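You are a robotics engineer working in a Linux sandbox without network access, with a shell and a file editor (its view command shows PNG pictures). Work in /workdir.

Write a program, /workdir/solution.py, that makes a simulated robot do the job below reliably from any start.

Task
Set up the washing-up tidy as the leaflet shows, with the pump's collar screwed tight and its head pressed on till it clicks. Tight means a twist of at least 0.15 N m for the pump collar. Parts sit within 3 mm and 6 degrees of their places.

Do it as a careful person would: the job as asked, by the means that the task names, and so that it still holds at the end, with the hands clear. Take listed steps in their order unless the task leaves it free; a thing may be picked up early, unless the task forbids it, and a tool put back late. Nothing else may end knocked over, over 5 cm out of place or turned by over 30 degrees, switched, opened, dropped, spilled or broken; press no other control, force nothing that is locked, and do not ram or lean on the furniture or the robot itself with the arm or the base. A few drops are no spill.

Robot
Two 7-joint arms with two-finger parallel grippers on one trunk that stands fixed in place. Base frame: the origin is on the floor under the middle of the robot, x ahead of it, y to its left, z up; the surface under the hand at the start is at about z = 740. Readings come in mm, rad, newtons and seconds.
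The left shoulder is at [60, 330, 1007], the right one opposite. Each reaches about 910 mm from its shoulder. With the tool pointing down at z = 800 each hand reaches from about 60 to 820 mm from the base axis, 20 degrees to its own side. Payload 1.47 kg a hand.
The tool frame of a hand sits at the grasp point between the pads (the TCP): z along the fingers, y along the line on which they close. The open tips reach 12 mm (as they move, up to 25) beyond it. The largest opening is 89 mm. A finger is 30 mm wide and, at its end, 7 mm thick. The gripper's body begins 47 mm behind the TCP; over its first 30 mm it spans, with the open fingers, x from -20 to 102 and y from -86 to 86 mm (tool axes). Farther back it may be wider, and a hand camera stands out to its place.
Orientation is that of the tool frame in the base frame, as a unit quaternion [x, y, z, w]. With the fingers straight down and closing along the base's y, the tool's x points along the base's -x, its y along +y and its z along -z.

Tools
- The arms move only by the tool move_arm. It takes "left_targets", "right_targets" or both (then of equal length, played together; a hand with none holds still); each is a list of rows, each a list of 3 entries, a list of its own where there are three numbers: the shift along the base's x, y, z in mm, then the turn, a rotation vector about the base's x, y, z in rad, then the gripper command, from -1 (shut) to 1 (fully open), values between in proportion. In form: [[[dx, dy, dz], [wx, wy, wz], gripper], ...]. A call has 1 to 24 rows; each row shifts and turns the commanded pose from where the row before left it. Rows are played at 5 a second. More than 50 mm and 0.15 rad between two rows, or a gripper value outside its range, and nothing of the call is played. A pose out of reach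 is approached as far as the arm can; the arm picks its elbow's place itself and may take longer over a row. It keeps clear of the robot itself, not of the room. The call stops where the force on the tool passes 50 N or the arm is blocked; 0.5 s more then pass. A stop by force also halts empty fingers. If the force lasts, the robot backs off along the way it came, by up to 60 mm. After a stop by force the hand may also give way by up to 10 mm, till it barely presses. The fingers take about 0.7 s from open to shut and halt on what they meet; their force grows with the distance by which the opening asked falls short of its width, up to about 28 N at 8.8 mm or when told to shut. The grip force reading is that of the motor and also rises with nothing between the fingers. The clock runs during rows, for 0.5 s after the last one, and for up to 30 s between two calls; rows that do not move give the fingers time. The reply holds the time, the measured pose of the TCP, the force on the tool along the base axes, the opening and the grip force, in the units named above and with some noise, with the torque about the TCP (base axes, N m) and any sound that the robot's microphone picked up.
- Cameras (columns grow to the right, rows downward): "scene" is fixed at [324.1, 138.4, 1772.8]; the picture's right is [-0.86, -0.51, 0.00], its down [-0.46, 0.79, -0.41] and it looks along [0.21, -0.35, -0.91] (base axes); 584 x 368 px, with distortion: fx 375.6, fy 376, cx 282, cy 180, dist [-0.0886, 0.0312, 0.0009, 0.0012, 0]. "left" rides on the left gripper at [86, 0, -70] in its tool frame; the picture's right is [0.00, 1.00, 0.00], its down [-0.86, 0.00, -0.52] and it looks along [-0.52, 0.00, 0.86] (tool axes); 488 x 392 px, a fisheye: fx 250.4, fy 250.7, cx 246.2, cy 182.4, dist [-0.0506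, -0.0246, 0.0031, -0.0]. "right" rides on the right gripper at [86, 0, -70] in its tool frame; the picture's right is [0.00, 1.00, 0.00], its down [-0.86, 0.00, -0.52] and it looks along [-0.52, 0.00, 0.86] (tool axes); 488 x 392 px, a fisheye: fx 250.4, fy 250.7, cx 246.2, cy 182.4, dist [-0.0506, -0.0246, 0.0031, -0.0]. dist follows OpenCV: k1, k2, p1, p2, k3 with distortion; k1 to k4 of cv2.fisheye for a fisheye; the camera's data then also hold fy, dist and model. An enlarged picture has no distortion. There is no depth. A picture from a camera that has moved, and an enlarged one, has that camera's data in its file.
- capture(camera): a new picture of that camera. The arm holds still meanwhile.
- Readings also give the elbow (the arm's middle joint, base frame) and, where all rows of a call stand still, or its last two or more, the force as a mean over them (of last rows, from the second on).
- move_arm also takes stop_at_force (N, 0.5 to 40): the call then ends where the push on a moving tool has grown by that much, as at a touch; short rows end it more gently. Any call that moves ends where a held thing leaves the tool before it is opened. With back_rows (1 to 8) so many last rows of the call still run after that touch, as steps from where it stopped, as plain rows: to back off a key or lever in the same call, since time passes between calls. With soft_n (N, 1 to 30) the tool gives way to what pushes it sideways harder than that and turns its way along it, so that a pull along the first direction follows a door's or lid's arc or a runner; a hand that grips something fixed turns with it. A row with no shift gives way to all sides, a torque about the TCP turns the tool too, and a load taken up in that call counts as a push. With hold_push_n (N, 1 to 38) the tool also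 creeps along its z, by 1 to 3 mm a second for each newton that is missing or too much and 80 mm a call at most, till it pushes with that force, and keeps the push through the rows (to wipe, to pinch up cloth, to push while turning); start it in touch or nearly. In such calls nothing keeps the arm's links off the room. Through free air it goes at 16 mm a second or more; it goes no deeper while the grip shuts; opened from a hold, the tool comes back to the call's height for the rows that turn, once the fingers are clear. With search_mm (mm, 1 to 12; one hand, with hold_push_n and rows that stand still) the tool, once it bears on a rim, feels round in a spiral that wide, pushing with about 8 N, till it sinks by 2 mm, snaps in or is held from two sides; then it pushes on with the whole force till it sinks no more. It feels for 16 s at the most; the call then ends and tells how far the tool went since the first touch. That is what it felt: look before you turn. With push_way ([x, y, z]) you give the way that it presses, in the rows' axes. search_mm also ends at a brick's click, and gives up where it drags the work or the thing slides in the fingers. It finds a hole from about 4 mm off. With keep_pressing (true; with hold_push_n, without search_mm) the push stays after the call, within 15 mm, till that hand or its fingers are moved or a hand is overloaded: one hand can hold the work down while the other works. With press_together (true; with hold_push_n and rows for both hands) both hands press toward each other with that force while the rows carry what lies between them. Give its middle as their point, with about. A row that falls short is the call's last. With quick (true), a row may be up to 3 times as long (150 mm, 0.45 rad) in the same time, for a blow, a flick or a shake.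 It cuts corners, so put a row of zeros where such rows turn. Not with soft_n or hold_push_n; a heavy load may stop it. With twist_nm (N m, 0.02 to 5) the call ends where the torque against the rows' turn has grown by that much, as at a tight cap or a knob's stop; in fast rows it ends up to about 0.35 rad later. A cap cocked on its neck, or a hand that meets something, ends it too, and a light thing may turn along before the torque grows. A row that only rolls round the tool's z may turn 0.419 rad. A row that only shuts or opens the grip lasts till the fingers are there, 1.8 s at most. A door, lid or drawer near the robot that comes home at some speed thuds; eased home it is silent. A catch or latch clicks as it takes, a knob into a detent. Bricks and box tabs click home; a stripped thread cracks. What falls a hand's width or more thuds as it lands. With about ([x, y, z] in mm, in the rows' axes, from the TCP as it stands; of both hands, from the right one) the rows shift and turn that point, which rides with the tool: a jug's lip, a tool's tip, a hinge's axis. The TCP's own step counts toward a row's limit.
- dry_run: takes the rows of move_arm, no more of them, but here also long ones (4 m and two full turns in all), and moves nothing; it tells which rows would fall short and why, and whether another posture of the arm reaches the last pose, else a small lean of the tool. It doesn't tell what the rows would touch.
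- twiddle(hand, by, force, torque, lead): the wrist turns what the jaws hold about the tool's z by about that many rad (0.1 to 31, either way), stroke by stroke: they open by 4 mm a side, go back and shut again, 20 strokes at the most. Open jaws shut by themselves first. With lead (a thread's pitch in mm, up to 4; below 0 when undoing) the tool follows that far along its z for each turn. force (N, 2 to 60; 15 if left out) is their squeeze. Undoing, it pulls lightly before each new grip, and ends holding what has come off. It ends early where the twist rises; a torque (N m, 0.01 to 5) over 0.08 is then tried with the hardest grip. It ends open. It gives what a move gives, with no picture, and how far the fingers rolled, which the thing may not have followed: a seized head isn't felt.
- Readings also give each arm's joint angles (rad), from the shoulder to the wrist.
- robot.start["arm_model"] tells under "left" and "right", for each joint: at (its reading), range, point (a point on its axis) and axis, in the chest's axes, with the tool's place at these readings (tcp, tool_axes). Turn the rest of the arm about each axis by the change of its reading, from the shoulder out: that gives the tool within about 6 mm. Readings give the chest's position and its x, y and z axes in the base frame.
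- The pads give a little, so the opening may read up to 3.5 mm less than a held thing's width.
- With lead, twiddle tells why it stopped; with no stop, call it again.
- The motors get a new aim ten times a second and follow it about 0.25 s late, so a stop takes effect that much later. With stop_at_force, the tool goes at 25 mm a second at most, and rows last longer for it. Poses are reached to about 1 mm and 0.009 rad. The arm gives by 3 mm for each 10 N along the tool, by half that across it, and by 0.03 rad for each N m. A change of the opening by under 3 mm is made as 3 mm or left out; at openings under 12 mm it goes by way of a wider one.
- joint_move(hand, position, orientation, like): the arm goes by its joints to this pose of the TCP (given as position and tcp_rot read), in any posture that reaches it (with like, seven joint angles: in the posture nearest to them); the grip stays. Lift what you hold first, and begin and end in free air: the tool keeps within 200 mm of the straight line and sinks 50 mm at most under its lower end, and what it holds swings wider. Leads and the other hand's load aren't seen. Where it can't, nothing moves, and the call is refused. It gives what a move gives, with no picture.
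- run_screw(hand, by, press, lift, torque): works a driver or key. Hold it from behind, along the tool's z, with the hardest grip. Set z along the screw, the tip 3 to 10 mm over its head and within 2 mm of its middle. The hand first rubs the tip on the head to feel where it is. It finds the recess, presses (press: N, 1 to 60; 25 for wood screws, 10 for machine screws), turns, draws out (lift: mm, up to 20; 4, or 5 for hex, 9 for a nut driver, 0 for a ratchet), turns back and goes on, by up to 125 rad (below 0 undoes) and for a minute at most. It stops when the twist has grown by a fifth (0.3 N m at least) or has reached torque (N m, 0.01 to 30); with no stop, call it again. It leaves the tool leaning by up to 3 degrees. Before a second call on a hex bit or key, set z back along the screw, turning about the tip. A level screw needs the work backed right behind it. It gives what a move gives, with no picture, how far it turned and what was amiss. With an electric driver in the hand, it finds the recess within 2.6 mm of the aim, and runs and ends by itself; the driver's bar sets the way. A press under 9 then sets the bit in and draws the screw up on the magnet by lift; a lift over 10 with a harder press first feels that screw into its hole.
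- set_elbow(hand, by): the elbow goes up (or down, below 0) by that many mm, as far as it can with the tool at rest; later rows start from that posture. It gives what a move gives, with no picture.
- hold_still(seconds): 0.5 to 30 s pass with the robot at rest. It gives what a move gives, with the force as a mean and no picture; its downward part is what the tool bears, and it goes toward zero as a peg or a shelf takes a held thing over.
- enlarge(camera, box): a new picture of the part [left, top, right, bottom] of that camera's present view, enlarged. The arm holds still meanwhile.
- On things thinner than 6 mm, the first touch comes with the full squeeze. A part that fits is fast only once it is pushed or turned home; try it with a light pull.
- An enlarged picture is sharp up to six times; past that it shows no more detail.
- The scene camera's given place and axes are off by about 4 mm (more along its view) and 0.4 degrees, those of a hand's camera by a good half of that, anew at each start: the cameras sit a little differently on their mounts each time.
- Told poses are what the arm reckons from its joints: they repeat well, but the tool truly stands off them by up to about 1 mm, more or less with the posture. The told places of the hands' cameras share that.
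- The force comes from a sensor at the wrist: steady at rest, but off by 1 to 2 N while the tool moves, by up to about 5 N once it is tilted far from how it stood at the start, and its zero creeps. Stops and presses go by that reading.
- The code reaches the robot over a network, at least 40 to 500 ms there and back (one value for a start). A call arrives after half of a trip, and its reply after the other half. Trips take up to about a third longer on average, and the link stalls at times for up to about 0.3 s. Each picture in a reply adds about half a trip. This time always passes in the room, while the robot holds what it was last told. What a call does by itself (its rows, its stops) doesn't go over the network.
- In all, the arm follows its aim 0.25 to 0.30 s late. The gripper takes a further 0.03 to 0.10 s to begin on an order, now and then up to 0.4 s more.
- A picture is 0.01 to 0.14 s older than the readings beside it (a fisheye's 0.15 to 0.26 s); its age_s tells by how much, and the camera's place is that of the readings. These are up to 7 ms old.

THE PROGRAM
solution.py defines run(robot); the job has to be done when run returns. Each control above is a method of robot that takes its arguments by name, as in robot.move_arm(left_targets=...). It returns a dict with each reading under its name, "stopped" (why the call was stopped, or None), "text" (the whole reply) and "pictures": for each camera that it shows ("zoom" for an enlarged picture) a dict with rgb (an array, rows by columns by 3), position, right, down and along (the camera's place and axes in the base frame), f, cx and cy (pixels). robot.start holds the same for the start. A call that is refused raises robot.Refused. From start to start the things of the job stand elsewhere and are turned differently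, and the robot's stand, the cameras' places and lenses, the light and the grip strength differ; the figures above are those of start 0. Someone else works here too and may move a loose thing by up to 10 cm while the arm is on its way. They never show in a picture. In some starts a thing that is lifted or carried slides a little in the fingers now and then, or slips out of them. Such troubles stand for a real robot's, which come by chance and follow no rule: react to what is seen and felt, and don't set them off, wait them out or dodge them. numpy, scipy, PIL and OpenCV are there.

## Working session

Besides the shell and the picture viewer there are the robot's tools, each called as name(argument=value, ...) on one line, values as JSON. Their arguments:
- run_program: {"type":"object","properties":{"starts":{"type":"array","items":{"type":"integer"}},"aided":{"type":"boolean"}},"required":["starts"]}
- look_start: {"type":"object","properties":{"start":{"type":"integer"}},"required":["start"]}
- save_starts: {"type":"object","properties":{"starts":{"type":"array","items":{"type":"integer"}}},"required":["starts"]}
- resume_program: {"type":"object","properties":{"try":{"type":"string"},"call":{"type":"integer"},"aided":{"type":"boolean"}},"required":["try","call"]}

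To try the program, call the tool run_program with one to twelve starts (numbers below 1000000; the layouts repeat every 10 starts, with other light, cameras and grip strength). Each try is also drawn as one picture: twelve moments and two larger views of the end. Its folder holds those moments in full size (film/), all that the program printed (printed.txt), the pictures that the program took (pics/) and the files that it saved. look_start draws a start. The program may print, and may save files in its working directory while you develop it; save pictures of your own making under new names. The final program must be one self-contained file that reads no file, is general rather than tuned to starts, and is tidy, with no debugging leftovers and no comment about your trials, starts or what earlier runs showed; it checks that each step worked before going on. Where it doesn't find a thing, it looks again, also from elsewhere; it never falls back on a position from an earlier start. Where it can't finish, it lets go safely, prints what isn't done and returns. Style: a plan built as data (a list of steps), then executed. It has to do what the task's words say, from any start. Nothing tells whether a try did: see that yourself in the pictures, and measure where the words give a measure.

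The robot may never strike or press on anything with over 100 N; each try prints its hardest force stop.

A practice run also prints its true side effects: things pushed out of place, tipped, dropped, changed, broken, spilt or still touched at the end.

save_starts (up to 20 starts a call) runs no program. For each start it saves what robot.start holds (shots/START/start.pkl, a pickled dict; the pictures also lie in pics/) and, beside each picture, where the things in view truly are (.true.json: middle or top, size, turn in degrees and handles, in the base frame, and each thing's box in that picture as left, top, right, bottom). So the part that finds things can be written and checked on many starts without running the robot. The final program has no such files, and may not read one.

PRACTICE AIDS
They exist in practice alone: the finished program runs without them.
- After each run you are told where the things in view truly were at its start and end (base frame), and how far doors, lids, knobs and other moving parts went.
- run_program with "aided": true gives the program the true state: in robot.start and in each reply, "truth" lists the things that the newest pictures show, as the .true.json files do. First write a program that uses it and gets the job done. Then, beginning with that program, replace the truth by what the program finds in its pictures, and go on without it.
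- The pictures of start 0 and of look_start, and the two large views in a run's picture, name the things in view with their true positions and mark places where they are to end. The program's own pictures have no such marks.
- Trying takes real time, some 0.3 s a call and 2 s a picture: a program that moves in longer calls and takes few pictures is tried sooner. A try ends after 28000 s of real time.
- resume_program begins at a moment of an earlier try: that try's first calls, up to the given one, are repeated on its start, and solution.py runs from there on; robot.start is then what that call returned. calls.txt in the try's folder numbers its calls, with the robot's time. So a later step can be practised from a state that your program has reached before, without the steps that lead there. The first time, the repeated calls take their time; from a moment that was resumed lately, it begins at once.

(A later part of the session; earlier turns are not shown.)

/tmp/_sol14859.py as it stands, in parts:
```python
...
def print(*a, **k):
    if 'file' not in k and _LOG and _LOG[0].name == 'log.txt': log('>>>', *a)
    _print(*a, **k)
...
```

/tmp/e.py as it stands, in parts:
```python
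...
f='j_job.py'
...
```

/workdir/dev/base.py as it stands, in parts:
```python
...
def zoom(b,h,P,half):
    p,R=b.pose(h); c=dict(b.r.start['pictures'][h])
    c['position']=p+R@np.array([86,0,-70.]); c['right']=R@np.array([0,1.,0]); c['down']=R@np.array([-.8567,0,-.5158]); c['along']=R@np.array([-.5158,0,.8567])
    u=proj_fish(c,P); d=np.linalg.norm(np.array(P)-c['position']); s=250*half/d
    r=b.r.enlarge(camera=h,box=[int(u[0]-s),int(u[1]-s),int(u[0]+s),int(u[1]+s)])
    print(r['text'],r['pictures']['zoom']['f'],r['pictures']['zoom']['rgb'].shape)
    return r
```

run_program(starts=[182,183,184,186,187,188,189,190,191,192,195,198])

```text
start 182: the program ran to its end; ended at 778 s after 439 calls; force stops 0; side effects: none; picture: runs/063_start182/film.png
truly, at the start (base frame, mm): sponge cradle middle [466.0, -341.0, 771.0], turned -111.0 degrees; brush dish middle [601.0, -260.0, 763.0], turned 168.0 degrees; palm brush middle [768.0, -261.0, 779.0], turned -13.0 degrees; square flask middle [561.0, 264.0, 766.0], turned -159.0 degrees; pump barrel middle [651.0, 95.0, 823.0], turned -90.0 degrees; cloth rail middle [704.0, -100.0, 823.0], turned -90.0 degrees; pump collar middle [688.0, -201.0, 759.0], turned 108.0 degrees; pump head middle [666.0, -62.0, 761.0], turned -90.0 degrees; tidy tray middle [561.0, -90.0, 762.0], turned -90.0 degrees; tidy parts board middle [586.0, -90.0, 767.0], turned -90.0 degrees
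truly, at the end (base frame, mm): sponge cradle middle [548.0, -90.0, 780.0], turned -90.0 degrees; brush dish middle [549.0, -171.0, 772.0], turned -150.0 degrees; palm brush middle [549.0, -172.0, 800.0], turned 108.0 degrees; square flask middle [561.0, -8.0, 819.0], turned 1.0 degrees; pump barrel middle [561.0, -8.0, 843.0], turned 1.0 degrees; cloth rail middle [598.0, -125.0, 828.0], turned 90.0 degrees; pump collar middle [561.0, -8.0, 876.0], turned 110.0 degrees; pump head middle [561.0, -26.0, 914.0], turned -90.0 degrees
The washing-up tidy is set up.

start 183: the program ran to its end; ended at 829 s after 432 calls; force stops 0; side effects: none; picture: runs/063_start183/film.png
truly, at the start (base frame, mm): sponge cradle middle [427.0, -84.0, 766.0], turned -132.0 degrees; brush dish middle [643.0, -241.0, 763.0], turned 75.0 degrees; palm brush middle [716.0, -176.0, 786.0], turned -117.0 degrees; square flask middle [541.0, 160.0, 810.0], turned -84.0 degrees; pump barrel middle [651.0, 145.0, 823.0], turned -90.0 degrees; cloth rail middle [704.0, -50.0, 823.0], turned -90.0 degrees; pump collar middle [709.0, 119.0, 759.0], turned 129.0 degrees; pump head middle [793.0, 22.0, 751.0], turned -173.0 degrees; tidy tray middle [561.0, -40.0, 762.0], turned -90.0 degrees; tidy parts board middle [586.0, -40.0, 767.0], turned -90.0 degrees; tidy leaflet middle [871.0, -318.0, 873.0], turned -90.0 degrees
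truly, at the end (base frame, mm): sponge cradle middle [548.0, -41.0, 780.0], turned -90.0 degrees; brush dish middle [549.0, -122.0, 772.0], turned -157.0 degrees; palm brush middle [549.0, -122.0, 800.0], turned -43.0 degrees; square flask middle [561.0, 42.0, 819.0], turned -179.0 degrees; pump barrel middle [561.0, 42.0, 843.0], turned 176.0 degrees; cloth rail middle [598.0, -75.0, 828.0], turned 90.0 degrees; pump collar middle [561.0, 42.0, 876.0], turned 59.0 degrees; pump head middle [561.0, 24.0, 914.0], turned -90.0 degrees
stand the flask in the square pocket: the flask slipped out of the fingers
The washing-up tidy is set up.

start 184: the program ran to its end; ended at 826 s after 440 calls; force stops 0; side effects: none; picture: runs/063_start184/film.png
truly, at the start (base frame, mm): sponge cradle middle [538.0, -250.0, 771.0], turned -18.0 degrees; brush dish middle [773.0, 35.0, 753.0], turned 82.0 degrees; palm brush middle [645.0, -180.0, 786.0], turned -32.0 degrees; square flask middle [575.0, 270.0, 810.0], turned -65.0 degrees; pump barrel middle [651.0, 195.0, 823.0], turned -90.0 degrees; cloth rail middle [704.0, 0.0, 823.0], turned -90.0 degrees; pump collar middle [736.0, 138.0, 754.0], turned -104.0 degrees; pump head middle [657.0, 104.0, 761.0], turned -4.0 degrees; tidy tray middle [561.0, 10.0, 762.0], turned -90.0 degrees; tidy parts board middle [586.0, 10.0, 767.0], turned -90.0 degrees
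truly, at the end (base frame, mm): sponge cradle middle [548.0, 11.0, 780.0], turned 90.0 degrees; brush dish middle [549.0, -71.0, 772.0], turned -36.0 degrees; palm brush middle [548.0, -71.0, 800.0], turned 91.0 degrees; square flask middle [562.0, 92.0, 819.0], turned 91.0 degrees; pump barrel middle [562.0, 92.0, 843.0], turned -61.0 degrees; cloth rail middle [598.0, -25.0, 828.0], turned -90.0 degrees; pump collar middle [562.0, 92.0, 876.0], turned 157.0 degrees; pump head middle [562.0, 75.0, 914.0], turned -90.0 degrees
The washing-up tidy is set up.

start 186: the program ran to its end; ended at 765 s after 420 calls; force stops 0; side effects: none; picture: runs/063_start186/film.png
truly, at the start (base frame, mm): sponge cradle middle [479.0, -146.0, 771.0], turned -129.0 degrees; brush dish middle [616.0, -155.0, 763.0], turned -90.0 degrees; palm brush middle [689.0, -70.0, 786.0], turned -99.0 degrees; square flask middle [569.0, 290.0, 810.0], turned -84.0 degrees; pump barrel middle [651.0, 245.0, 823.0], turned -90.0 degrees; cloth rail middle [704.0, 50.0, 823.0], turned -90.0 degrees; pump collar middle [707.0, 265.0, 759.0], turned 93.0 degrees; pump head middle [789.0, 45.0, 751.0], turned 120.0 degrees; tidy tray middle [561.0, 60.0, 762.0], turned -90.0 degrees; tidy parts board middle [586.0, 60.0, 767.0], turned -90.0 degrees
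truly, at the end (base frame, mm): sponge cradle middle [549.0, 61.0, 780.0], turned 90.0 degrees; brush dish middle [549.0, -21.0, 772.0], turned 116.0 degrees; palm brush middle [548.0, -22.0, 800.0], turned -154.0 degrees; square flask middle [561.0, 142.0, 819.0], turned 91.0 degrees; pump barrel middle [561.0, 142.0, 843.0], turned -88.0 degrees; cloth rail middle [598.0, 25.0, 828.0], turned 90.0 degrees; pump collar middle [561.0, 142.0, 876.0], turned 100.0 degrees; pump head middle [561.0, 124.0, 914.0], turned -90.0 degrees
The washing-up tidy is set up.

start 187: the program ran to its end; ended at 794 s after 406 calls; force stops 0; side effects: none; picture: runs/063_start187/film.png
truly, at the start (base frame, mm): sponge cradle middle [424.0, -158.0, 766.0], turned -159.0 degrees; brush dish middle [616.0, -255.0, 763.0], turned -90.0 degrees; palm brush middle [680.0, -238.0, 786.0], turned -85.0 degrees; square flask middle [625.0, 314.0, 766.0], turned 121.0 degrees; pump barrel middle [651.0, 145.0, 823.0], turned -90.0 degrees; cloth rail middle [704.0, -50.0, 823.0], turned -90.0 degrees; pump collar middle [789.0, 20.0, 749.0], turned -152.0 degrees; pump head middle [715.0, 156.0, 761.0], turned -70.0 degrees; tidy tray middle [561.0, -40.0, 762.0], turned -90.0 degrees; tidy parts board middle [586.0, -40.0, 767.0], turned -90.0 degrees
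truly, at the end (base frame, mm): sponge cradle middle [548.0, -39.0, 780.0], turned 90.0 degrees; brush dish middle [549.0, -121.0, 772.0], turned -117.0 degrees; palm brush middle [548.0, -122.0, 800.0], turned 49.0 degrees; square flask middle [561.0, 42.0, 819.0], turned 91.0 degrees; pump barrel middle [562.0, 42.0, 843.0], turned 90.0 degrees; cloth rail middle [598.0, -75.0, 828.0], turned 90.0 degrees; pump collar middle [561.0, 42.0, 876.0], turned -80.0 degrees; pump head middle [562.0, 25.0, 914.0], turned -90.0 degrees
The washing-up tidy is set up.

start 188: the program ran to its end; ended at 808 s after 457 calls; force stops 0; side effects: none; picture: runs/063_start188/film.png
truly, at the start (base frame, mm): sponge cradle middle [489.0, -425.0, 766.0], turned -47.0 degrees; brush dish middle [718.0, -357.0, 763.0], turned 129.0 degrees; palm brush middle [765.0, -246.0, 778.0], turned -94.0 degrees; square flask middle [576.0, 22.0, 810.0], turned -85.0 degrees; pump barrel middle [651.0, 45.0, 823.0], turned -90.0 degrees; cloth rail middle [704.0, -150.0, 823.0], turned -90.0 degrees; pump collar middle [746.0, 65.0, 749.0], turned -171.0 degrees; pump head middle [663.0, -200.0, 761.0], turned 109.0 degrees; tidy tray middle [561.0, -140.0, 762.0], turned -90.0 degrees; tidy parts board middle [586.0, -140.0, 767.0], turned -90.0 degrees
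truly, at the end (base frame, mm): sponge cradle middle [549.0, -140.0, 780.0], turned -90.0 degrees; brush dish middle [549.0, -222.0, 772.0], turned -81.0 degrees; palm brush middle [548.0, -222.0, 800.0], turned 16.0 degrees; square flask middle [562.0, -58.0, 819.0], turned -180.0 degrees; pump barrel middle [562.0, -57.0, 843.0], turned -9.0 degrees; cloth rail middle [598.0, -175.0, 828.0], turned -90.0 degrees; pump collar middle [562.0, -58.0, 876.0], turned -175.0 degrees; pump head middle [562.0, -75.0, 914.0], turned -90.0 degrees; tidy tray middle [561.0, -140.0, 762.0], turned -90.0 degrees; red tape gun middle [390.0, 594.0, 769.0], turned 10.0 degrees
The washing-up tidy is set up.

start 189: the program ran to its end; ended at 670 s after 391 calls; force stops 0; side effects: none; picture: runs/063_start189/film.png
truly, at the start (base frame, mm): sponge cradle middle [444.0, 2.0, 770.0], turned -113.0 degrees; brush dish middle [616.0, -205.0, 763.0], turned -90.0 degrees; palm brush middle [671.0, -140.0, 786.0], turned -90.0 degrees; square flask middle [629.0, 371.0, 766.0], turned 75.0 degrees; pump barrel middle [651.0, 195.0, 823.0], turned -90.0 degrees; cloth rail middle [704.0, 0.0, 823.0], turned -90.0 degrees; pump collar middle [709.0, 212.0, 759.0], turned -3.0 degrees; pump head middle [666.0, 38.0, 761.0], turned -90.0 degrees; tidy tray middle [561.0, 10.0, 762.0], turned -90.0 degrees; tidy parts board middle [586.0, 10.0, 767.0], turned -90.0 degrees
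truly, at the end (base frame, mm): sponge cradle middle [549.0, 11.0, 780.0], turned 90.0 degrees; brush dish middle [549.0, -72.0, 772.0], turned -111.0 degrees; palm brush middle [548.0, -72.0, 800.0], turned -61.0 degrees; square flask middle [561.0, 92.0, 819.0], turned 91.0 degrees; pump barrel middle [561.0, 92.0, 843.0], turned -27.0 degrees; cloth rail middle [598.0, -25.0, 828.0], turned -90.0 degrees; pump collar middle [561.0, 92.0, 876.0], turned 22.0 degrees; pump head middle [561.0, 74.0, 914.0], turned -91.0 degrees
The washing-up tidy is set up.

start 190: the program ran to its end; ended at 761 s after 407 calls; force stops 0; side effects: none; picture: runs/063_start190/film.png
truly, at the start (base frame, mm): sponge cradle middle [460.0, -304.0, 771.0], turned 124.0 degrees; brush dish middle [616.0, -305.0, 763.0], turned -90.0 degrees; palm brush middle [766.0, -261.0, 773.0], turned -93.0 degrees; square flask middle [546.0, 151.0, 810.0], turned -166.0 degrees; pump barrel middle [651.0, 95.0, 823.0], turned -90.0 degrees; cloth rail middle [704.0, -100.0, 823.0], turned -90.0 degrees; pump collar middle [803.0, -93.0, 749.0], turned -58.0 degrees; pump head middle [748.0, 75.0, 751.0], turned -24.0 degrees; tidy tray middle [561.0, -90.0, 762.0], turned -90.0 degrees; tidy parts board middle [586.0, -90.0, 767.0], turned -90.0 degrees
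truly, at the end (base frame, mm): sponge cradle middle [549.0, -90.0, 780.0], turned 89.0 degrees; brush dish middle [549.0, -172.0, 772.0], turned 146.0 degrees; palm brush middle [549.0, -172.0, 800.0], turned 5.0 degrees; square flask middle [562.0, -8.0, 819.0], turned 91.0 degrees; pump barrel middle [562.0, -8.0, 843.0], turned -70.0 degrees; cloth rail middle [598.0, -125.0, 828.0], turned 89.0 degrees; pump collar middle [562.0, -8.0, 876.0], turned -80.0 degrees; pump head middle [562.0, -26.0, 914.0], turned -90.0 degrees
The washing-up tidy is set up.

start 191: the program ran to its end; ended at 773 s after 414 calls; force stops 0; side effects: none; picture: runs/063_start191/film.png
truly, at the start (base frame, mm): sponge cradle middle [492.0, -235.0, 771.0], turned 97.0 degrees; brush dish middle [616.0, -205.0, 763.0], turned -90.0 degrees; palm brush middle [698.0, -176.0, 786.0], turned -84.0 degrees; square flask middle [585.0, 205.0, 810.0], turned -5.0 degrees; pump barrel middle [651.0, 195.0, 823.0], turned -90.0 degrees; cloth rail middle [704.0, 0.0, 823.0], turned -90.0 degrees; pump collar middle [742.0, 175.0, 749.0], turned 40.0 degrees; pump head middle [672.0, 29.0, 761.0], turned 88.0 degrees; red tape gun middle [390.0, 744.0, 769.0], turned 10.0 degrees; brown carton right top flap middle [448.0, 965.0, 744.0], turned to -0.0 degrees (shut 90.0, open 0.0); brown carton right wall middle [366.0, 965.0, 744.0], turned to 2.0 degrees (shut 90.0, open 0.0); tidy tray middle [561.0, 10.0, 762.0], turned -90.0 degrees; brown carton back top flap middle [452.0, 995.0, 751.0], turned to 0.0 degrees (shut 90.0, open 0.0); brown carton back wall middle [366.0, 995.0, 751.0], turned to 178.0 degrees (shut 90.0, open 0.0); brown carton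 right bottom flap middle [283.0, 965.0, 744.0], turned to -0.0 degrees (shut 90.0, open 0.0); tidy parts board middle [586.0, 10.0, 767.0], turned -90.0 degrees
truly, at the end (base frame, mm): sponge cradle middle [548.0, 11.0, 780.0], turned 90.0 degrees; brush dish middle [549.0, -72.0, 772.0], turned 38.0 degrees; palm brush middle [548.0, -72.0, 800.0], turned -49.0 degrees; square flask middle [561.0, 92.0, 819.0], turned -89.0 degrees; pump barrel middle [562.0, 92.0, 843.0], turned -165.0 degrees; cloth rail middle [598.0, -25.0, 828.0], turned -90.0 degrees; pump collar middle [561.0, 92.0, 876.0], turned -134.0 degrees; pump head middle [562.0, 74.0, 914.0], turned -90.0 degrees
truly, parts that move: brown carton right top flap turns from 90 (shut) to 0 (open) degrees: -0 at the start, -0 to -0 on the way, -0 at the end; brown carton right wall turns from 90 (shut) to 0 (open) degrees: 2 at the start, 2 to 2 on the way, 2 at the end; brown carton back top flap turns from 90 (shut) to 0 (open) degrees: 0 at the start, 0 to 0 on the way, 0 at the end; brown carton back wall turns from 90 (shut) to 0 (open) degrees: 178 at the start, 178 to 178 on the way, 178 at the end; brown carton right bottom flap turns from 90 (shut) to 0 (open) degrees: -0 at the start, -0 to -0 on the way, -0 at the end; brown carton back bottom flap turns from 90 (shut) to 0 (open) degrees: 0 at the start, 0 to 0 on the way, 0 at the end
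The washing-up tidy is set up.

start 192: the program ran to its end; ended at 828 s after 469 calls; force stops 0; side effects: none; picture: runs/063_start192/film.png
truly, at the start (base frame, mm): sponge cradle middle [466.0, -341.0, 771.0], turned -111.0 degrees; brush dish middle [601.0, -260.0, 763.0], turned 168.0 degrees; palm brush middle [768.0, -261.0, 779.0], turned -13.0 degrees; square flask middle [561.0, 264.0, 766.0], turned -159.0 degrees; pump barrel middle [651.0, 95.0, 823.0], turned -90.0 degrees; cloth rail middle [704.0, -100.0, 823.0], turned -90.0 degrees; pump collar middle [688.0, -201.0, 759.0], turned 108.0 degrees; pump head middle [666.0, -63.0, 761.0], turned -90.0 degrees; tidy tray middle [561.0, -90.0, 762.0], turned -90.0 degrees; tidy parts board middle [586.0, -90.0, 767.0], turned -90.0 degrees
truly, at the end (base frame, mm): sponge cradle middle [548.0, -90.0, 780.0], turned 90.0 degrees; brush dish middle [549.0, -172.0, 772.0], turned 57.0 degrees; palm brush middle [549.0, -171.0, 800.0], turned 109.0 degrees; square flask middle [561.0, -8.0, 819.0], turned 1.0 degrees; pump barrel middle [561.0, -8.0, 843.0], turned 165.0 degrees; cloth rail middle [598.0, -125.0, 828.0], turned 90.0 degrees; pump collar middle [561.0, -8.0, 876.0], turned -159.0 degrees; pump head middle [561.0, -26.0, 914.0], turned -90.0 degrees
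The washing-up tidy is set up.

start 195: the program ran to its end; ended at 758 s after 430 calls; force stops 0; side effects: none; picture: runs/063_start195/film.png
truly, at the start (base frame, mm): sponge cradle middle [481.0, -45.0, 767.0], turned -85.0 degrees; brush dish middle [666.0, -305.0, 763.0], turned -90.0 degrees; palm brush middle [745.0, -281.0, 786.0], turned -127.0 degrees; square flask middle [638.0, 88.0, 810.0], turned 23.0 degrees; pump barrel middle [701.0, 95.0, 823.0], turned -90.0 degrees; cloth rail middle [754.0, -100.0, 823.0], turned -90.0 degrees; pump collar middle [711.0, -160.0, 759.0], turned -88.0 degrees; pump head middle [876.0, -21.0, 751.0], turned -7.0 degrees; tidy tray middle [611.0, -90.0, 762.0], turned -90.0 degrees; tidy parts board middle [636.0, -90.0, 767.0], turned -90.0 degrees
truly, at the end (base frame, mm): sponge cradle middle [598.0, -90.0, 780.0], turned -90.0 degrees; brush dish middle [599.0, -172.0, 772.0], turned -151.0 degrees; palm brush middle [599.0, -172.0, 800.0], turned -157.0 degrees; square flask middle [611.0, -7.0, 819.0], turned -89.0 degrees; pump barrel middle [611.0, -7.0, 843.0], turned -118.0 degrees; cloth rail middle [648.0, -124.0, 828.0], turned -90.0 degrees; pump collar middle [611.0, -7.0, 876.0], turned 91.0 degrees; pump head middle [612.0, -25.0, 913.0], turned -89.0 degrees
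The washing-up tidy is set up.

start 198: the program ran to its end; ended at 733 s after 416 calls; force stops 0; side effects: none; picture: runs/063_start198/film.png
truly, at the start (base frame, mm): sponge cradle middle [489.0, -425.0, 766.0], turned -47.0 degrees; brush dish middle [718.0, -357.0, 763.0], turned 129.0 degrees; palm brush middle [765.0, -246.0, 778.0], turned -94.0 degrees; square flask middle [576.0, 22.0, 810.0], turned -85.0 degrees; pump barrel middle [651.0, 45.0, 823.0], turned -90.0 degrees; cloth rail middle [704.0, -150.0, 823.0], turned -90.0 degrees; pump collar middle [746.0, 65.0, 749.0], turned -171.0 degrees; pump head middle [663.0, -200.0, 761.0], turned 109.0 degrees; tidy tray middle [561.0, -140.0, 762.0], turned -90.0 degrees; tidy parts board middle [586.0, -140.0, 767.0], turned -90.0 degrees
truly, at the end (base frame, mm): sponge cradle middle [549.0, -140.0, 780.0], turned 90.0 degrees; brush dish middle [549.0, -221.0, 772.0], turned -80.0 degrees; palm brush middle [549.0, -221.0, 800.0], turned -6.0 degrees; square flask middle [562.0, -57.0, 819.0], turned 1.0 degrees; pump barrel middle [562.0, -57.0, 843.0], turned -89.0 degrees; cloth rail middle [598.0, -175.0, 828.0], turned -90.0 degrees; pump collar middle [562.0, -57.0, 876.0], turned -15.0 degrees; pump head middle [562.0, -74.0, 914.0], turned -90.0 degrees; tidy tray middle [561.0, -140.0, 762.0], turned -90.0 degrees; red tape gun middle [390.0, 594.0, 769.0], turned 10.0 degrees
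The washing-up tidy is set up.
```

```bash
cd /workdir; ls pics | head -30; ls dev
```

```text
lefts.png
m.png
m2.png
rights.png
scenes.png
base.py
brief.sh
build.py
ed.py
hooks.py
lint.py
load.py
measure.py
mont.py
offline.py
poses.pkl
rect.py
shapes.py
sheet.py
sim.py
t_brush.py
t_colour.py
t_cover.py
t_far.py
t_feat.py
t_hold.py
t_insp.py
t_leg.py
t_leg2.py
t_load.py
t_moved.py
t_over.py
t_plan.py
t_prof.py
t_rake.py
t_refit.py
t_route.py
t_route2.py
t_search.py
t_see.py
t_see2.py
t_seq.py
t_twin.py
t_way.py
t_why.py
x1.py
x2.py
x3.py
x_aside.py
x_drop.py
x_hr.py
x_path.py
x_press.py
x_swing.py
x_tray.py
x_way.py
```

```bash
cd /workdir && ls runs | head -12; for d in runs/00[1-3]*; do echo $d; ls $d $d/pics | head -40 | tr '\n' ' '; echo; done
```

```text
002_start0
003_start1
004_start1
006_start0
006_start2
006_start8
007_start1
008_start1
009_start1
010_start1
011_start1
012_start1
runs/002_start0
runs/002_start0: calls.txt film film.png pics printed.txt solution.py  runs/002_start0/pics: 000_left.json 000_left.png 000_right.json 000_right.png 000_scene.json 000_scene.png 001_zoom.json 001_zoom.png 002_zoom.json 002_zoom.png 003_zoom.json 003_zoom.png 004_zoom.json 004_zoom.png 005_zoom.json 005_zoom.png 006_zoom.json 006_zoom.png 007_zoom.json 007_zoom.png 008_zoom.json 008_zoom.png 009_zoom.json 009_zoom.png 
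runs/003_start1
runs/003_start1: calls.txt film film.png pics printed.txt solution.py  runs/003_start1/pics: 000_left.json 000_left.png 000_right.json 000_right.png 000_scene.json 000_scene.png 002_right.json 002_right.png 003_zoom.json 003_zoom.png 004_zoom.json 004_zoom.png 005_zoom.json 005_zoom.png 006_zoom.json 006_zoom.png 007_zoom.json 007_zoom.png 009_zoom.json 009_zoom.png 010_zoom.json 010_zoom.png 011_zoom.json 011_zoom.png 012_zoom.json 012_zoom.png 
```

```bash
cd /workdir && python3 - <<'E'
from PIL import Image
import glob
fs=sorted(glob.glob('runs/003_start1/pics/*zoom.png'))
ims=[Image.open(f).convert('RGB') for f in fs]; print([(f[-12:],i.size) for f,i in zip(fs,ims)])
W=420
sheet=Image.new('RGB',(W*3,W*3))
for k,i in enumerate(ims[:9]):
    i=i.copy(); i.thumbnail((W,W)); sheet.paste(i,((k%3)*W,(k//3)*W))
sheet.save('/tmp/leaf.png')
E
```

```text
[('003_zoom.png', (488, 488)), ('004_zoom.png', (488, 488)), ('005_zoom.png', (488, 488)), ('006_zoom.png', (488, 488)), ('007_zoom.png', (488, 488)), ('009_zoom.png', (488, 488)), ('010_zoom.png', (488, 488)), ('011_zoom.png', (488, 488)), ('012_zoom.png', (488, 488))]
```

View /tmp/leaf.png

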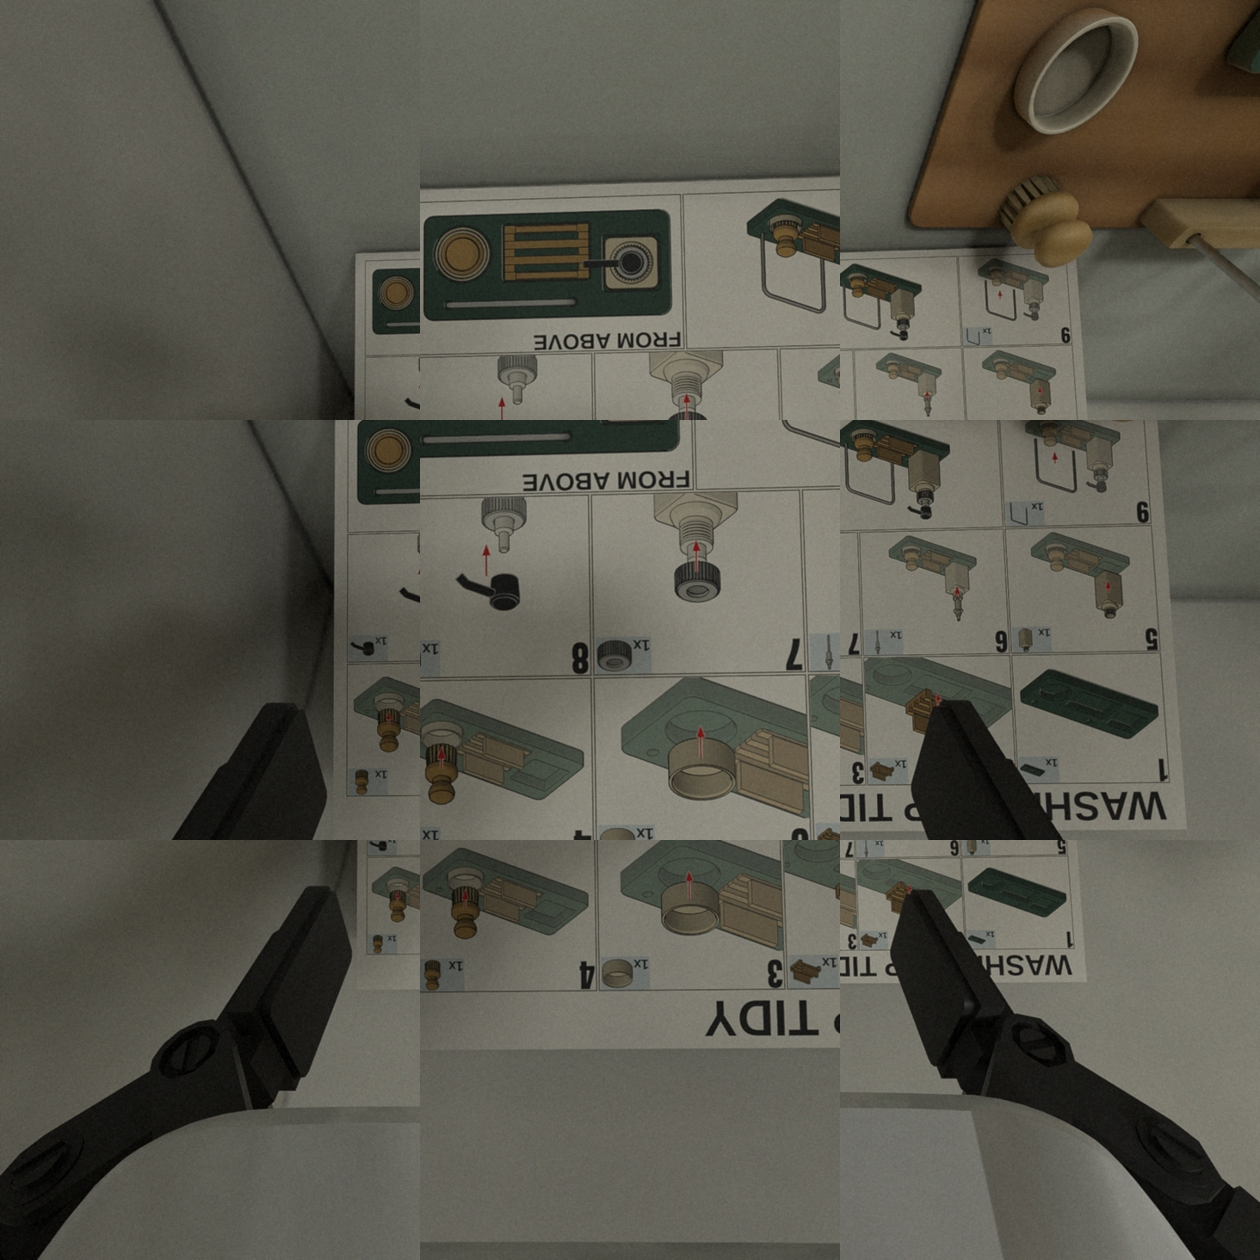

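run_program(starts=[70310,41871,9052,630213,28774,515,880096,3347,120458,77729,4465,90918])

```text
start 70310: the program ran to its end; ended at 1070 s after 584 calls; force stops 0; side effects: none; picture: runs/064_start70310/film.png
truly, at the start (base frame, mm): sponge cradle middle [460.0, -304.0, 771.0], turned 124.0 degrees; brush dish middle [616.0, -305.0, 763.0], turned -90.0 degrees; palm brush middle [766.0, -261.0, 773.0], turned -93.0 degrees; square flask middle [546.0, 151.0, 810.0], turned -166.0 degrees; pump barrel middle [651.0, 95.0, 823.0], turned -90.0 degrees; cloth rail middle [704.0, -100.0, 823.0], turned -90.0 degrees; pump collar middle [803.0, -93.0, 749.0], turned -58.0 degrees; pump head middle [748.0, 75.0, 751.0], turned -24.0 degrees; tidy tray middle [561.0, -90.0, 762.0], turned -90.0 degrees; tidy parts board middle [586.0, -90.0, 767.0], turned -90.0 degrees
truly, at the end (base frame, mm): sponge cradle middle [548.0, -90.0, 780.0], turned -91.0 degrees; brush dish middle [549.0, -172.0, 772.0], turned 97.0 degrees; palm brush middle [548.0, -172.0, 800.0], turned 8.0 degrees; square flask middle [561.0, -8.0, 819.0], turned 91.0 degrees; pump barrel middle [561.0, -8.0, 843.0], turned -166.0 degrees; cloth rail middle [598.0, -125.0, 828.0], turned 90.0 degrees; pump collar middle [561.0, -8.0, 876.0], turned 130.0 degrees; pump head middle [561.0, -25.0, 914.0], turned -92.0 degrees
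press the pump head on till it clicks: the fingers missed the pump head
press the pump head on till it clicks: the fingers missed the pump head
The washing-up tidy is set up.

start 41871: the program ran to its end; ended at 897 s after 450 calls; force stops 0; side effects: none; picture: runs/064_start41871/film.png
truly, at the start (base frame, mm): sponge cradle middle [492.0, -235.0, 771.0], turned 97.0 degrees; brush dish middle [616.0, -205.0, 763.0], turned -90.0 degrees; palm brush middle [698.0, -176.0, 786.0], turned -84.0 degrees; square flask middle [585.0, 205.0, 810.0], turned -5.0 degrees; pump barrel middle [651.0, 195.0, 823.0], turned -90.0 degrees; cloth rail middle [704.0, 0.0, 823.0], turned -90.0 degrees; pump collar middle [742.0, 175.0, 749.0], turned 40.0 degrees; pump head middle [672.0, 29.0, 761.0], turned 88.0 degrees; red tape gun middle [390.0, 744.0, 769.0], turned 10.0 degrees; tidy tray middle [561.0, 10.0, 762.0], turned -90.0 degrees
truly, at the end (base frame, mm): sponge cradle middle [548.0, 10.0, 780.0], turned -90.0 degrees; brush dish middle [549.0, -72.0, 772.0], turned 106.0 degrees; palm brush middle [548.0, -72.0, 800.0], turned 108.0 degrees; square flask middle [561.0, 92.0, 819.0], turned 91.0 degrees; pump barrel middle [562.0, 92.0, 843.0], turned 119.0 degrees; cloth rail middle [598.0, -25.0, 828.0], turned -90.0 degrees; pump collar middle [561.0, 92.0, 876.0], turned 121.0 degrees; pump head middle [562.0, 74.0, 914.0], turned -90.0 degrees
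The washing-up tidy is set up.

start 9052: the program ran to its end; ended at 1135 s after 525 calls; force stops 0; side effects: none; picture: runs/064_start9052/film.png
truly, at the start (base frame, mm): sponge cradle middle [466.0, -341.0, 771.0], turned -111.0 degrees; brush dish middle [601.0, -260.0, 763.0], turned 168.0 degrees; palm brush middle [768.0, -261.0, 779.0], turned -13.0 degrees; square flask middle [561.0, 264.0, 766.0], turned -159.0 degrees; pump barrel middle [651.0, 95.0, 823.0], turned -90.0 degrees; cloth rail middle [704.0, -100.0, 823.0], turned -90.0 degrees; pump collar middle [688.0, -201.0, 759.0], turned 108.0 degrees; pump head middle [666.0, -62.0, 761.0], turned -90.0 degrees; tidy tray middle [561.0, -90.0, 762.0], turned -90.0 degrees; tidy parts board middle [586.0, -90.0, 767.0], turned -90.0 degrees
truly, at the end (base frame, mm): sponge cradle middle [549.0, -91.0, 780.0], turned -90.0 degrees; brush dish middle [549.0, -172.0, 772.0], turned -16.0 degrees; palm brush middle [548.0, -170.0, 800.0], turned 122.0 degrees; square flask middle [562.0, -8.0, 819.0], turned 1.0 degrees; pump barrel middle [562.0, -8.0, 843.0], turned -116.0 degrees; cloth rail middle [598.0, -125.0, 828.0], turned 90.0 degrees; pump collar middle [562.0, -8.0, 876.0], turned -72.0 degrees; pump head middle [562.0, -26.0, 914.0], turned -90.0 degrees
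The washing-up tidy is set up.

start 630213: the program ran to its end; ended at 841 s after 393 calls; force stops 0; side effects: none; picture: runs/064_start630213/film.png
truly, at the start (base frame, mm): sponge cradle middle [427.0, -84.0, 766.0], turned -132.0 degrees; brush dish middle [643.0, -241.0, 763.0], turned 75.0 degrees; palm brush middle [716.0, -176.0, 786.0], turned -117.0 degrees; square flask middle [541.0, 160.0, 810.0], turned -84.0 degrees; pump barrel middle [651.0, 145.0, 823.0], turned -90.0 degrees; cloth rail middle [704.0, -50.0, 823.0], turned -90.0 degrees; pump collar middle [709.0, 119.0, 759.0], turned 129.0 degrees; pump head middle [793.0, 23.0, 751.0], turned -173.0 degrees; tidy tray middle [561.0, -40.0, 762.0], turned -90.0 degrees; tidy parts board middle [586.0, -40.0, 767.0], turned -90.0 degrees
truly, at the end (base frame, mm): sponge cradle middle [545.0, -41.0, 780.0], turned -91.0 degrees; brush dish middle [545.0, -123.0, 772.0], turned -47.0 degrees; palm brush middle [545.0, -123.0, 800.0], turned 125.0 degrees; square flask middle [559.0, 42.0, 819.0], turned -90.0 degrees; pump barrel middle [560.0, 42.0, 843.0], turned 164.0 degrees; cloth rail middle [595.0, -76.0, 828.0], turned -91.0 degrees; pump collar middle [559.0, 42.0, 876.0], turned 40.0 degrees; pump head middle [560.0, 24.0, 914.0], turned -90.0 degrees
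The washing-up tidy is set up.

start 28774: the program ran to its end; ended at 953 s after 514 calls; force stops 0; side effects: none; picture: runs/064_start28774/film.png
truly, at the start (base frame, mm): sponge cradle middle [538.0, -250.0, 771.0], turned -18.0 degrees; brush dish middle [773.0, 35.0, 753.0], turned 82.0 degrees; palm brush middle [645.0, -180.0, 786.0], turned -32.0 degrees; square flask middle [575.0, 270.0, 810.0], turned -65.0 degrees; pump barrel middle [651.0, 195.0, 823.0], turned -90.0 degrees; cloth rail middle [704.0, 0.0, 823.0], turned -90.0 degrees; pump collar middle [736.0, 138.0, 754.0], turned -104.0 degrees; pump head middle [657.0, 104.0, 761.0], turned -4.0 degrees; tidy tray middle [561.0, 10.0, 762.0], turned -90.0 degrees; tidy parts board middle [586.0, 10.0, 767.0], turned -90.0 degrees
truly, at the end (base frame, mm): sponge cradle middle [548.0, 10.0, 780.0], turned -90.0 degrees; brush dish middle [549.0, -72.0, 772.0], turned -88.0 degrees; palm brush middle [550.0, -72.0, 800.0], turned -36.0 degrees; square flask middle [561.0, 93.0, 819.0], turned -89.0 degrees; pump barrel middle [561.0, 93.0, 843.0], turned -45.0 degrees; cloth rail middle [598.0, -25.0, 828.0], turned -90.0 degrees; pump collar middle [561.0, 93.0, 876.0], turned 55.0 degrees; pump head middle [561.0, 76.0, 914.0], turned -90.0 degrees
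stand the cloth rail in its holes: the cloth rail is not where it was
stand the cloth rail in its holes: the cloth rail is not where it was
stand the cloth rail in its holes: the cloth rail is not where it was
stand the cloth rail in its holes: the cloth rail is not where it was
The washing-up tidy is set up.

start 515: the program ran to its end; ended at 698 s after 385 calls; force stops 0; side effects: none; picture: runs/064_start515/film.png
truly, at the start (base frame, mm): sponge cradle middle [481.0, -45.0, 767.0], turned -85.0 degrees; brush dish middle [666.0, -305.0, 763.0], turned -90.0 degrees; palm brush middle [745.0, -281.0, 786.0], turned -127.0 degrees; square flask middle [638.0, 88.0, 810.0], turned 23.0 degrees; pump barrel middle [701.0, 95.0, 823.0], turned -90.0 degrees; cloth rail middle [754.0, -100.0, 823.0], turned -90.0 degrees; pump collar middle [711.0, -160.0, 759.0], turned -88.0 degrees; pump head middle [876.0, -21.0, 751.0], turned -7.0 degrees; tidy tray middle [611.0, -90.0, 762.0], turned -90.0 degrees; tidy parts board middle [636.0, -90.0, 767.0], turned -90.0 degrees
truly, at the end (base frame, mm): sponge cradle middle [598.0, -90.0, 780.0], turned -90.0 degrees; brush dish middle [599.0, -171.0, 772.0], turned -113.0 degrees; palm brush middle [599.0, -171.0, 800.0], turned -131.0 degrees; square flask middle [611.0, -8.0, 819.0], turned -89.0 degrees; pump barrel middle [612.0, -8.0, 843.0], turned -162.0 degrees; cloth rail middle [648.0, -125.0, 828.0], turned -90.0 degrees; pump collar middle [611.0, -8.0, 876.0], turned -177.0 degrees; pump head middle [611.0, -25.0, 914.0], turned -91.0 degrees
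The washing-up tidy is set up.

start 880096: the program ran to its end; ended at 813 s after 415 calls; force stops 0; side effects: none; picture: runs/064_start880096/film.png
truly, at the start (base frame, mm): sponge cradle middle [479.0, -146.0, 771.0], turned -129.0 degrees; brush dish middle [616.0, -155.0, 763.0], turned -90.0 degrees; palm brush middle [689.0, -70.0, 786.0], turned -99.0 degrees; square flask middle [569.0, 290.0, 810.0], turned -85.0 degrees; pump barrel middle [651.0, 245.0, 823.0], turned -90.0 degrees; cloth rail middle [704.0, 50.0, 823.0], turned -90.0 degrees; pump collar middle [707.0, 265.0, 759.0], turned 93.0 degrees; pump head middle [789.0, 45.0, 751.0], turned 120.0 degrees; tidy tray middle [561.0, 60.0, 762.0], turned -90.0 degrees; tidy parts board middle [586.0, 60.0, 767.0], turned -90.0 degrees
truly, at the end (base frame, mm): sponge cradle middle [549.0, 61.0, 780.0], turned -90.0 degrees; brush dish middle [549.0, -22.0, 772.0], turned -152.0 degrees; palm brush middle [549.0, -21.0, 800.0], turned -143.0 degrees; square flask middle [561.0, 142.0, 819.0], turned -89.0 degrees; pump barrel middle [561.0, 143.0, 843.0], turned -104.0 degrees; cloth rail middle [598.0, 25.0, 828.0], turned 90.0 degrees; pump collar middle [561.0, 142.0, 876.0], turned 79.0 degrees; pump head middle [561.0, 125.0, 914.0], turned -91.0 degrees
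The washing-up tidy is set up.

start 3347: the program ran to its end; ended at 791 s after 447 calls; force stops 0; side effects: none; picture: runs/064_start3347/film.png
truly, at the start (base frame, mm): sponge cradle middle [424.0, -158.0, 766.0], turned -159.0 degrees; brush dish middle [616.0, -255.0, 763.0], turned -90.0 degrees; palm brush middle [680.0, -238.0, 786.0], turned -85.0 degrees; square flask middle [625.0, 314.0, 766.0], turned 121.0 degrees; pump barrel middle [651.0, 145.0, 823.0], turned -90.0 degrees; cloth rail middle [704.0, -50.0, 823.0], turned -90.0 degrees; pump collar middle [789.0, 20.0, 749.0], turned -152.0 degrees; pump head middle [715.0, 156.0, 761.0], turned -70.0 degrees; tidy tray middle [561.0, -40.0, 762.0], turned -90.0 degrees; tidy parts board middle [586.0, -40.0, 767.0], turned -90.0 degrees
truly, at the end (base frame, mm): sponge cradle middle [548.0, -40.0, 780.0], turned -90.0 degrees; brush dish middle [548.0, -122.0, 772.0], turned 58.0 degrees; palm brush middle [549.0, -121.0, 800.0], turned 122.0 degrees; square flask middle [562.0, 42.0, 819.0], turned 91.0 degrees; pump barrel middle [561.0, 41.0, 843.0], turned -93.0 degrees; cloth rail middle [598.0, -75.0, 828.0], turned 89.0 degrees; pump collar middle [562.0, 42.0, 876.0], turned -65.0 degrees; pump head middle [561.0, 24.0, 914.0], turned -90.0 degrees
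The washing-up tidy is set up.

start 120458: the program ran to its end; ended at 860 s after 454 calls; force stops 0; side effects: none; picture: runs/064_start120458/film.png
truly, at the start (base frame, mm): sponge cradle middle [489.0, -425.0, 766.0], turned -47.0 degrees; brush dish middle [718.0, -357.0, 763.0], turned 129.0 degrees; palm brush middle [765.0, -246.0, 778.0], turned -94.0 degrees; square flask middle [576.0, 22.0, 810.0], turned -85.0 degrees; pump barrel middle [651.0, 45.0, 823.0], turned -90.0 degrees; cloth rail middle [704.0, -150.0, 823.0], turned -90.0 degrees; pump collar middle [746.0, 65.0, 749.0], turned -171.0 degrees; pump head middle [663.0, -200.0, 761.0], turned 109.0 degrees; tidy tray middle [561.0, -140.0, 762.0], turned -90.0 degrees; tidy parts board middle [586.0, -140.0, 767.0], turned -90.0 degrees
truly, at the end (base frame, mm): sponge cradle middle [549.0, -140.0, 780.0], turned -90.0 degrees; brush dish middle [549.0, -222.0, 772.0], turned -82.0 degrees; palm brush middle [548.0, -221.0, 800.0], turned 12.0 degrees; square flask middle [561.0, -58.0, 819.0], turned -89.0 degrees; pump barrel middle [562.0, -58.0, 843.0], turned -118.0 degrees; cloth rail middle [598.0, -175.0, 828.0], turned 90.0 degrees; pump collar middle [561.0, -58.0, 876.0], turned 28.0 degrees; pump head middle [562.0, -76.0, 914.0], turned -90.0 degrees; tidy tray middle [561.0, -140.0, 762.0], turned -90.0 degrees; red tape gun middle [390.0, 594.0, 769.0], turned 10.0 degrees
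The washing-up tidy is set up.

start 77729: the program ran to its end; ended at 1025 s after 515 calls; force stops 0; side effects: none; picture: runs/064_start77729/film.png
truly, at the start (base frame, mm): sponge cradle middle [444.0, 2.0, 770.0], turned -113.0 degrees; brush dish middle [616.0, -205.0, 763.0], turned -90.0 degrees; palm brush middle [671.0, -140.0, 786.0], turned -90.0 degrees; square flask middle [629.0, 370.0, 766.0], turned 75.0 degrees; pump barrel middle [651.0, 195.0, 823.0], turned -90.0 degrees; cloth rail middle [704.0, 0.0, 823.0], turned -90.0 degrees; pump collar middle [709.0, 212.0, 759.0], turned -3.0 degrees; pump head middle [666.0, 37.0, 761.0], turned -90.0 degrees; tidy tray middle [561.0, 10.0, 762.0], turned -90.0 degrees; tidy parts board middle [586.0, 10.0, 767.0], turned -90.0 degrees
truly, at the end (base frame, mm): sponge cradle middle [549.0, 10.0, 780.0], turned 90.0 degrees; brush dish middle [549.0, -72.0, 772.0], turned 68.0 degrees; palm brush middle [549.0, -72.0, 800.0], turned 175.0 degrees; square flask middle [561.0, 92.0, 819.0], turned 91.0 degrees; pump barrel middle [561.0, 92.0, 843.0], turned 165.0 degrees; cloth rail middle [598.0, -25.0, 828.0], turned -90.0 degrees; pump collar middle [561.0, 92.0, 876.0], turned 133.0 degrees; pump head middle [561.0, 74.0, 914.0], turned -91.0 degrees
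set the cloth rail upright: the cloth rail does not stay straight
The washing-up tidy is set up.

start 4465: the program ran to its end; ended at 783 s after 398 calls; force stops 0; side effects: none; picture: runs/064_start4465/film.png
truly, at the start (base frame, mm): sponge cradle middle [481.0, -45.0, 767.0], turned -85.0 degrees; brush dish middle [666.0, -305.0, 763.0], turned -90.0 degrees; palm brush middle [745.0, -281.0, 786.0], turned -127.0 degrees; square flask middle [638.0, 88.0, 810.0], turned 23.0 degrees; pump barrel middle [701.0, 95.0, 823.0], turned -90.0 degrees; cloth rail middle [754.0, -100.0, 823.0], turned -90.0 degrees; pump collar middle [711.0, -160.0, 759.0], turned -88.0 degrees; pump head middle [876.0, -21.0, 751.0], turned -7.0 degrees; tidy tray middle [611.0, -90.0, 762.0], turned -90.0 degrees; tidy parts board middle [636.0, -90.0, 767.0], turned -90.0 degrees
truly, at the end (base frame, mm): sponge cradle middle [599.0, -89.0, 780.0], turned -90.0 degrees; brush dish middle [599.0, -172.0, 772.0], turned -10.0 degrees; palm brush middle [599.0, -172.0, 800.0], turned 72.0 degrees; square flask middle [611.0, -8.0, 819.0], turned -179.0 degrees; pump barrel middle [612.0, -8.0, 843.0], turned 116.0 degrees; cloth rail middle [648.0, -125.0, 828.0], turned -90.0 degrees; pump collar middle [611.0, -8.0, 876.0], turned -118.0 degrees; pump head middle [612.0, -25.0, 914.0], turned -90.0 degrees
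The washing-up tidy is set up.

start 90918: the program ran to its end; ended at 798 s after 438 calls; force stops 0; side effects: none; picture: runs/064_start90918/film.png
truly, at the start (base frame, mm): sponge cradle middle [489.0, -425.0, 766.0], turned -47.0 degrees; brush dish middle [718.0, -357.0, 763.0], turned 129.0 degrees; palm brush middle [765.0, -246.0, 778.0], turned -94.0 degrees; square flask middle [576.0, 22.0, 810.0], turned -85.0 degrees; pump barrel middle [651.0, 45.0, 823.0], turned -90.0 degrees; cloth rail middle [704.0, -150.0, 823.0], turned -90.0 degrees; pump collar middle [746.0, 65.0, 749.0], turned -171.0 degrees; pump head middle [663.0, -200.0, 761.0], turned 109.0 degrees; red tape gun middle [390.0, 594.0, 769.0], turned 10.0 degrees; brown carton right wall middle [366.0, 815.0, 744.0], turned to 2.0 degrees (shut 90.0, open 0.0); brown carton right top flap middle [448.0, 815.0, 744.0], turned to -0.0 degrees (shut 90.0, open 0.0); tidy tray middle [561.0, -140.0, 762.0], turned -90.0 degrees; brown carton right bottom flap middle [283.0, 815.0, 744.0], turned to -0.0 degrees (shut 90.0, open 0.0); brown carton back wall middle [366.0, 845.0, 751.0], turned to 178.0 degrees (shut 90.0, open 0.0); brown carton back top flap middle [452.0, 845.0, 751.0], turned to 0.0 degrees (shut 90.0, open 0.0)
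truly, at the end (base frame, mm): sponge cradle middle [549.0, -140.0, 780.0], turned -90.0 degrees; brush dish middle [549.0, -222.0, 772.0], turned 44.0 degrees; palm brush middle [548.0, -221.0, 800.0], turned -6.0 degrees; square flask middle [562.0, -58.0, 819.0], turned 0.0 degrees; pump barrel middle [562.0, -58.0, 843.0], turned 30.0 degrees; cloth rail middle [598.0, -175.0, 828.0], turned -90.0 degrees; pump collar middle [562.0, -58.0, 876.0], turned -180.0 degrees; pump head middle [562.0, -75.0, 914.0], turned -90.0 degrees; tidy tray middle [561.0, -140.0, 762.0], turned -90.0 degrees; red tape gun middle [390.0, 594.0, 769.0], turned 10.0 degrees
truly, parts that move: brown carton right wall turns from 90 (shut) to 0 (open) degrees: 2 at the start, 2 to 2 on the way, 2 at the end; brown carton right top flap turns from 90 (shut) to 0 (open) degrees: -0 at the start, -0 to -0 on the way, -0 at the end; brown carton right bottom flap turns from 90 (shut) to 0 (open) degrees: -0 at the start, -0 to -0 on the way, -0 at the end; brown carton back wall turns from 90 (shut) to 0 (open) degrees: 178 at the start, 178 to 178 on the way, 178 at the end; brown carton back top flap turns from 90 (shut) to 0 (open) degrees: 0 at the start, 0 to 0 on the way, 0 at the end
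The washing-up tidy is set up.
```

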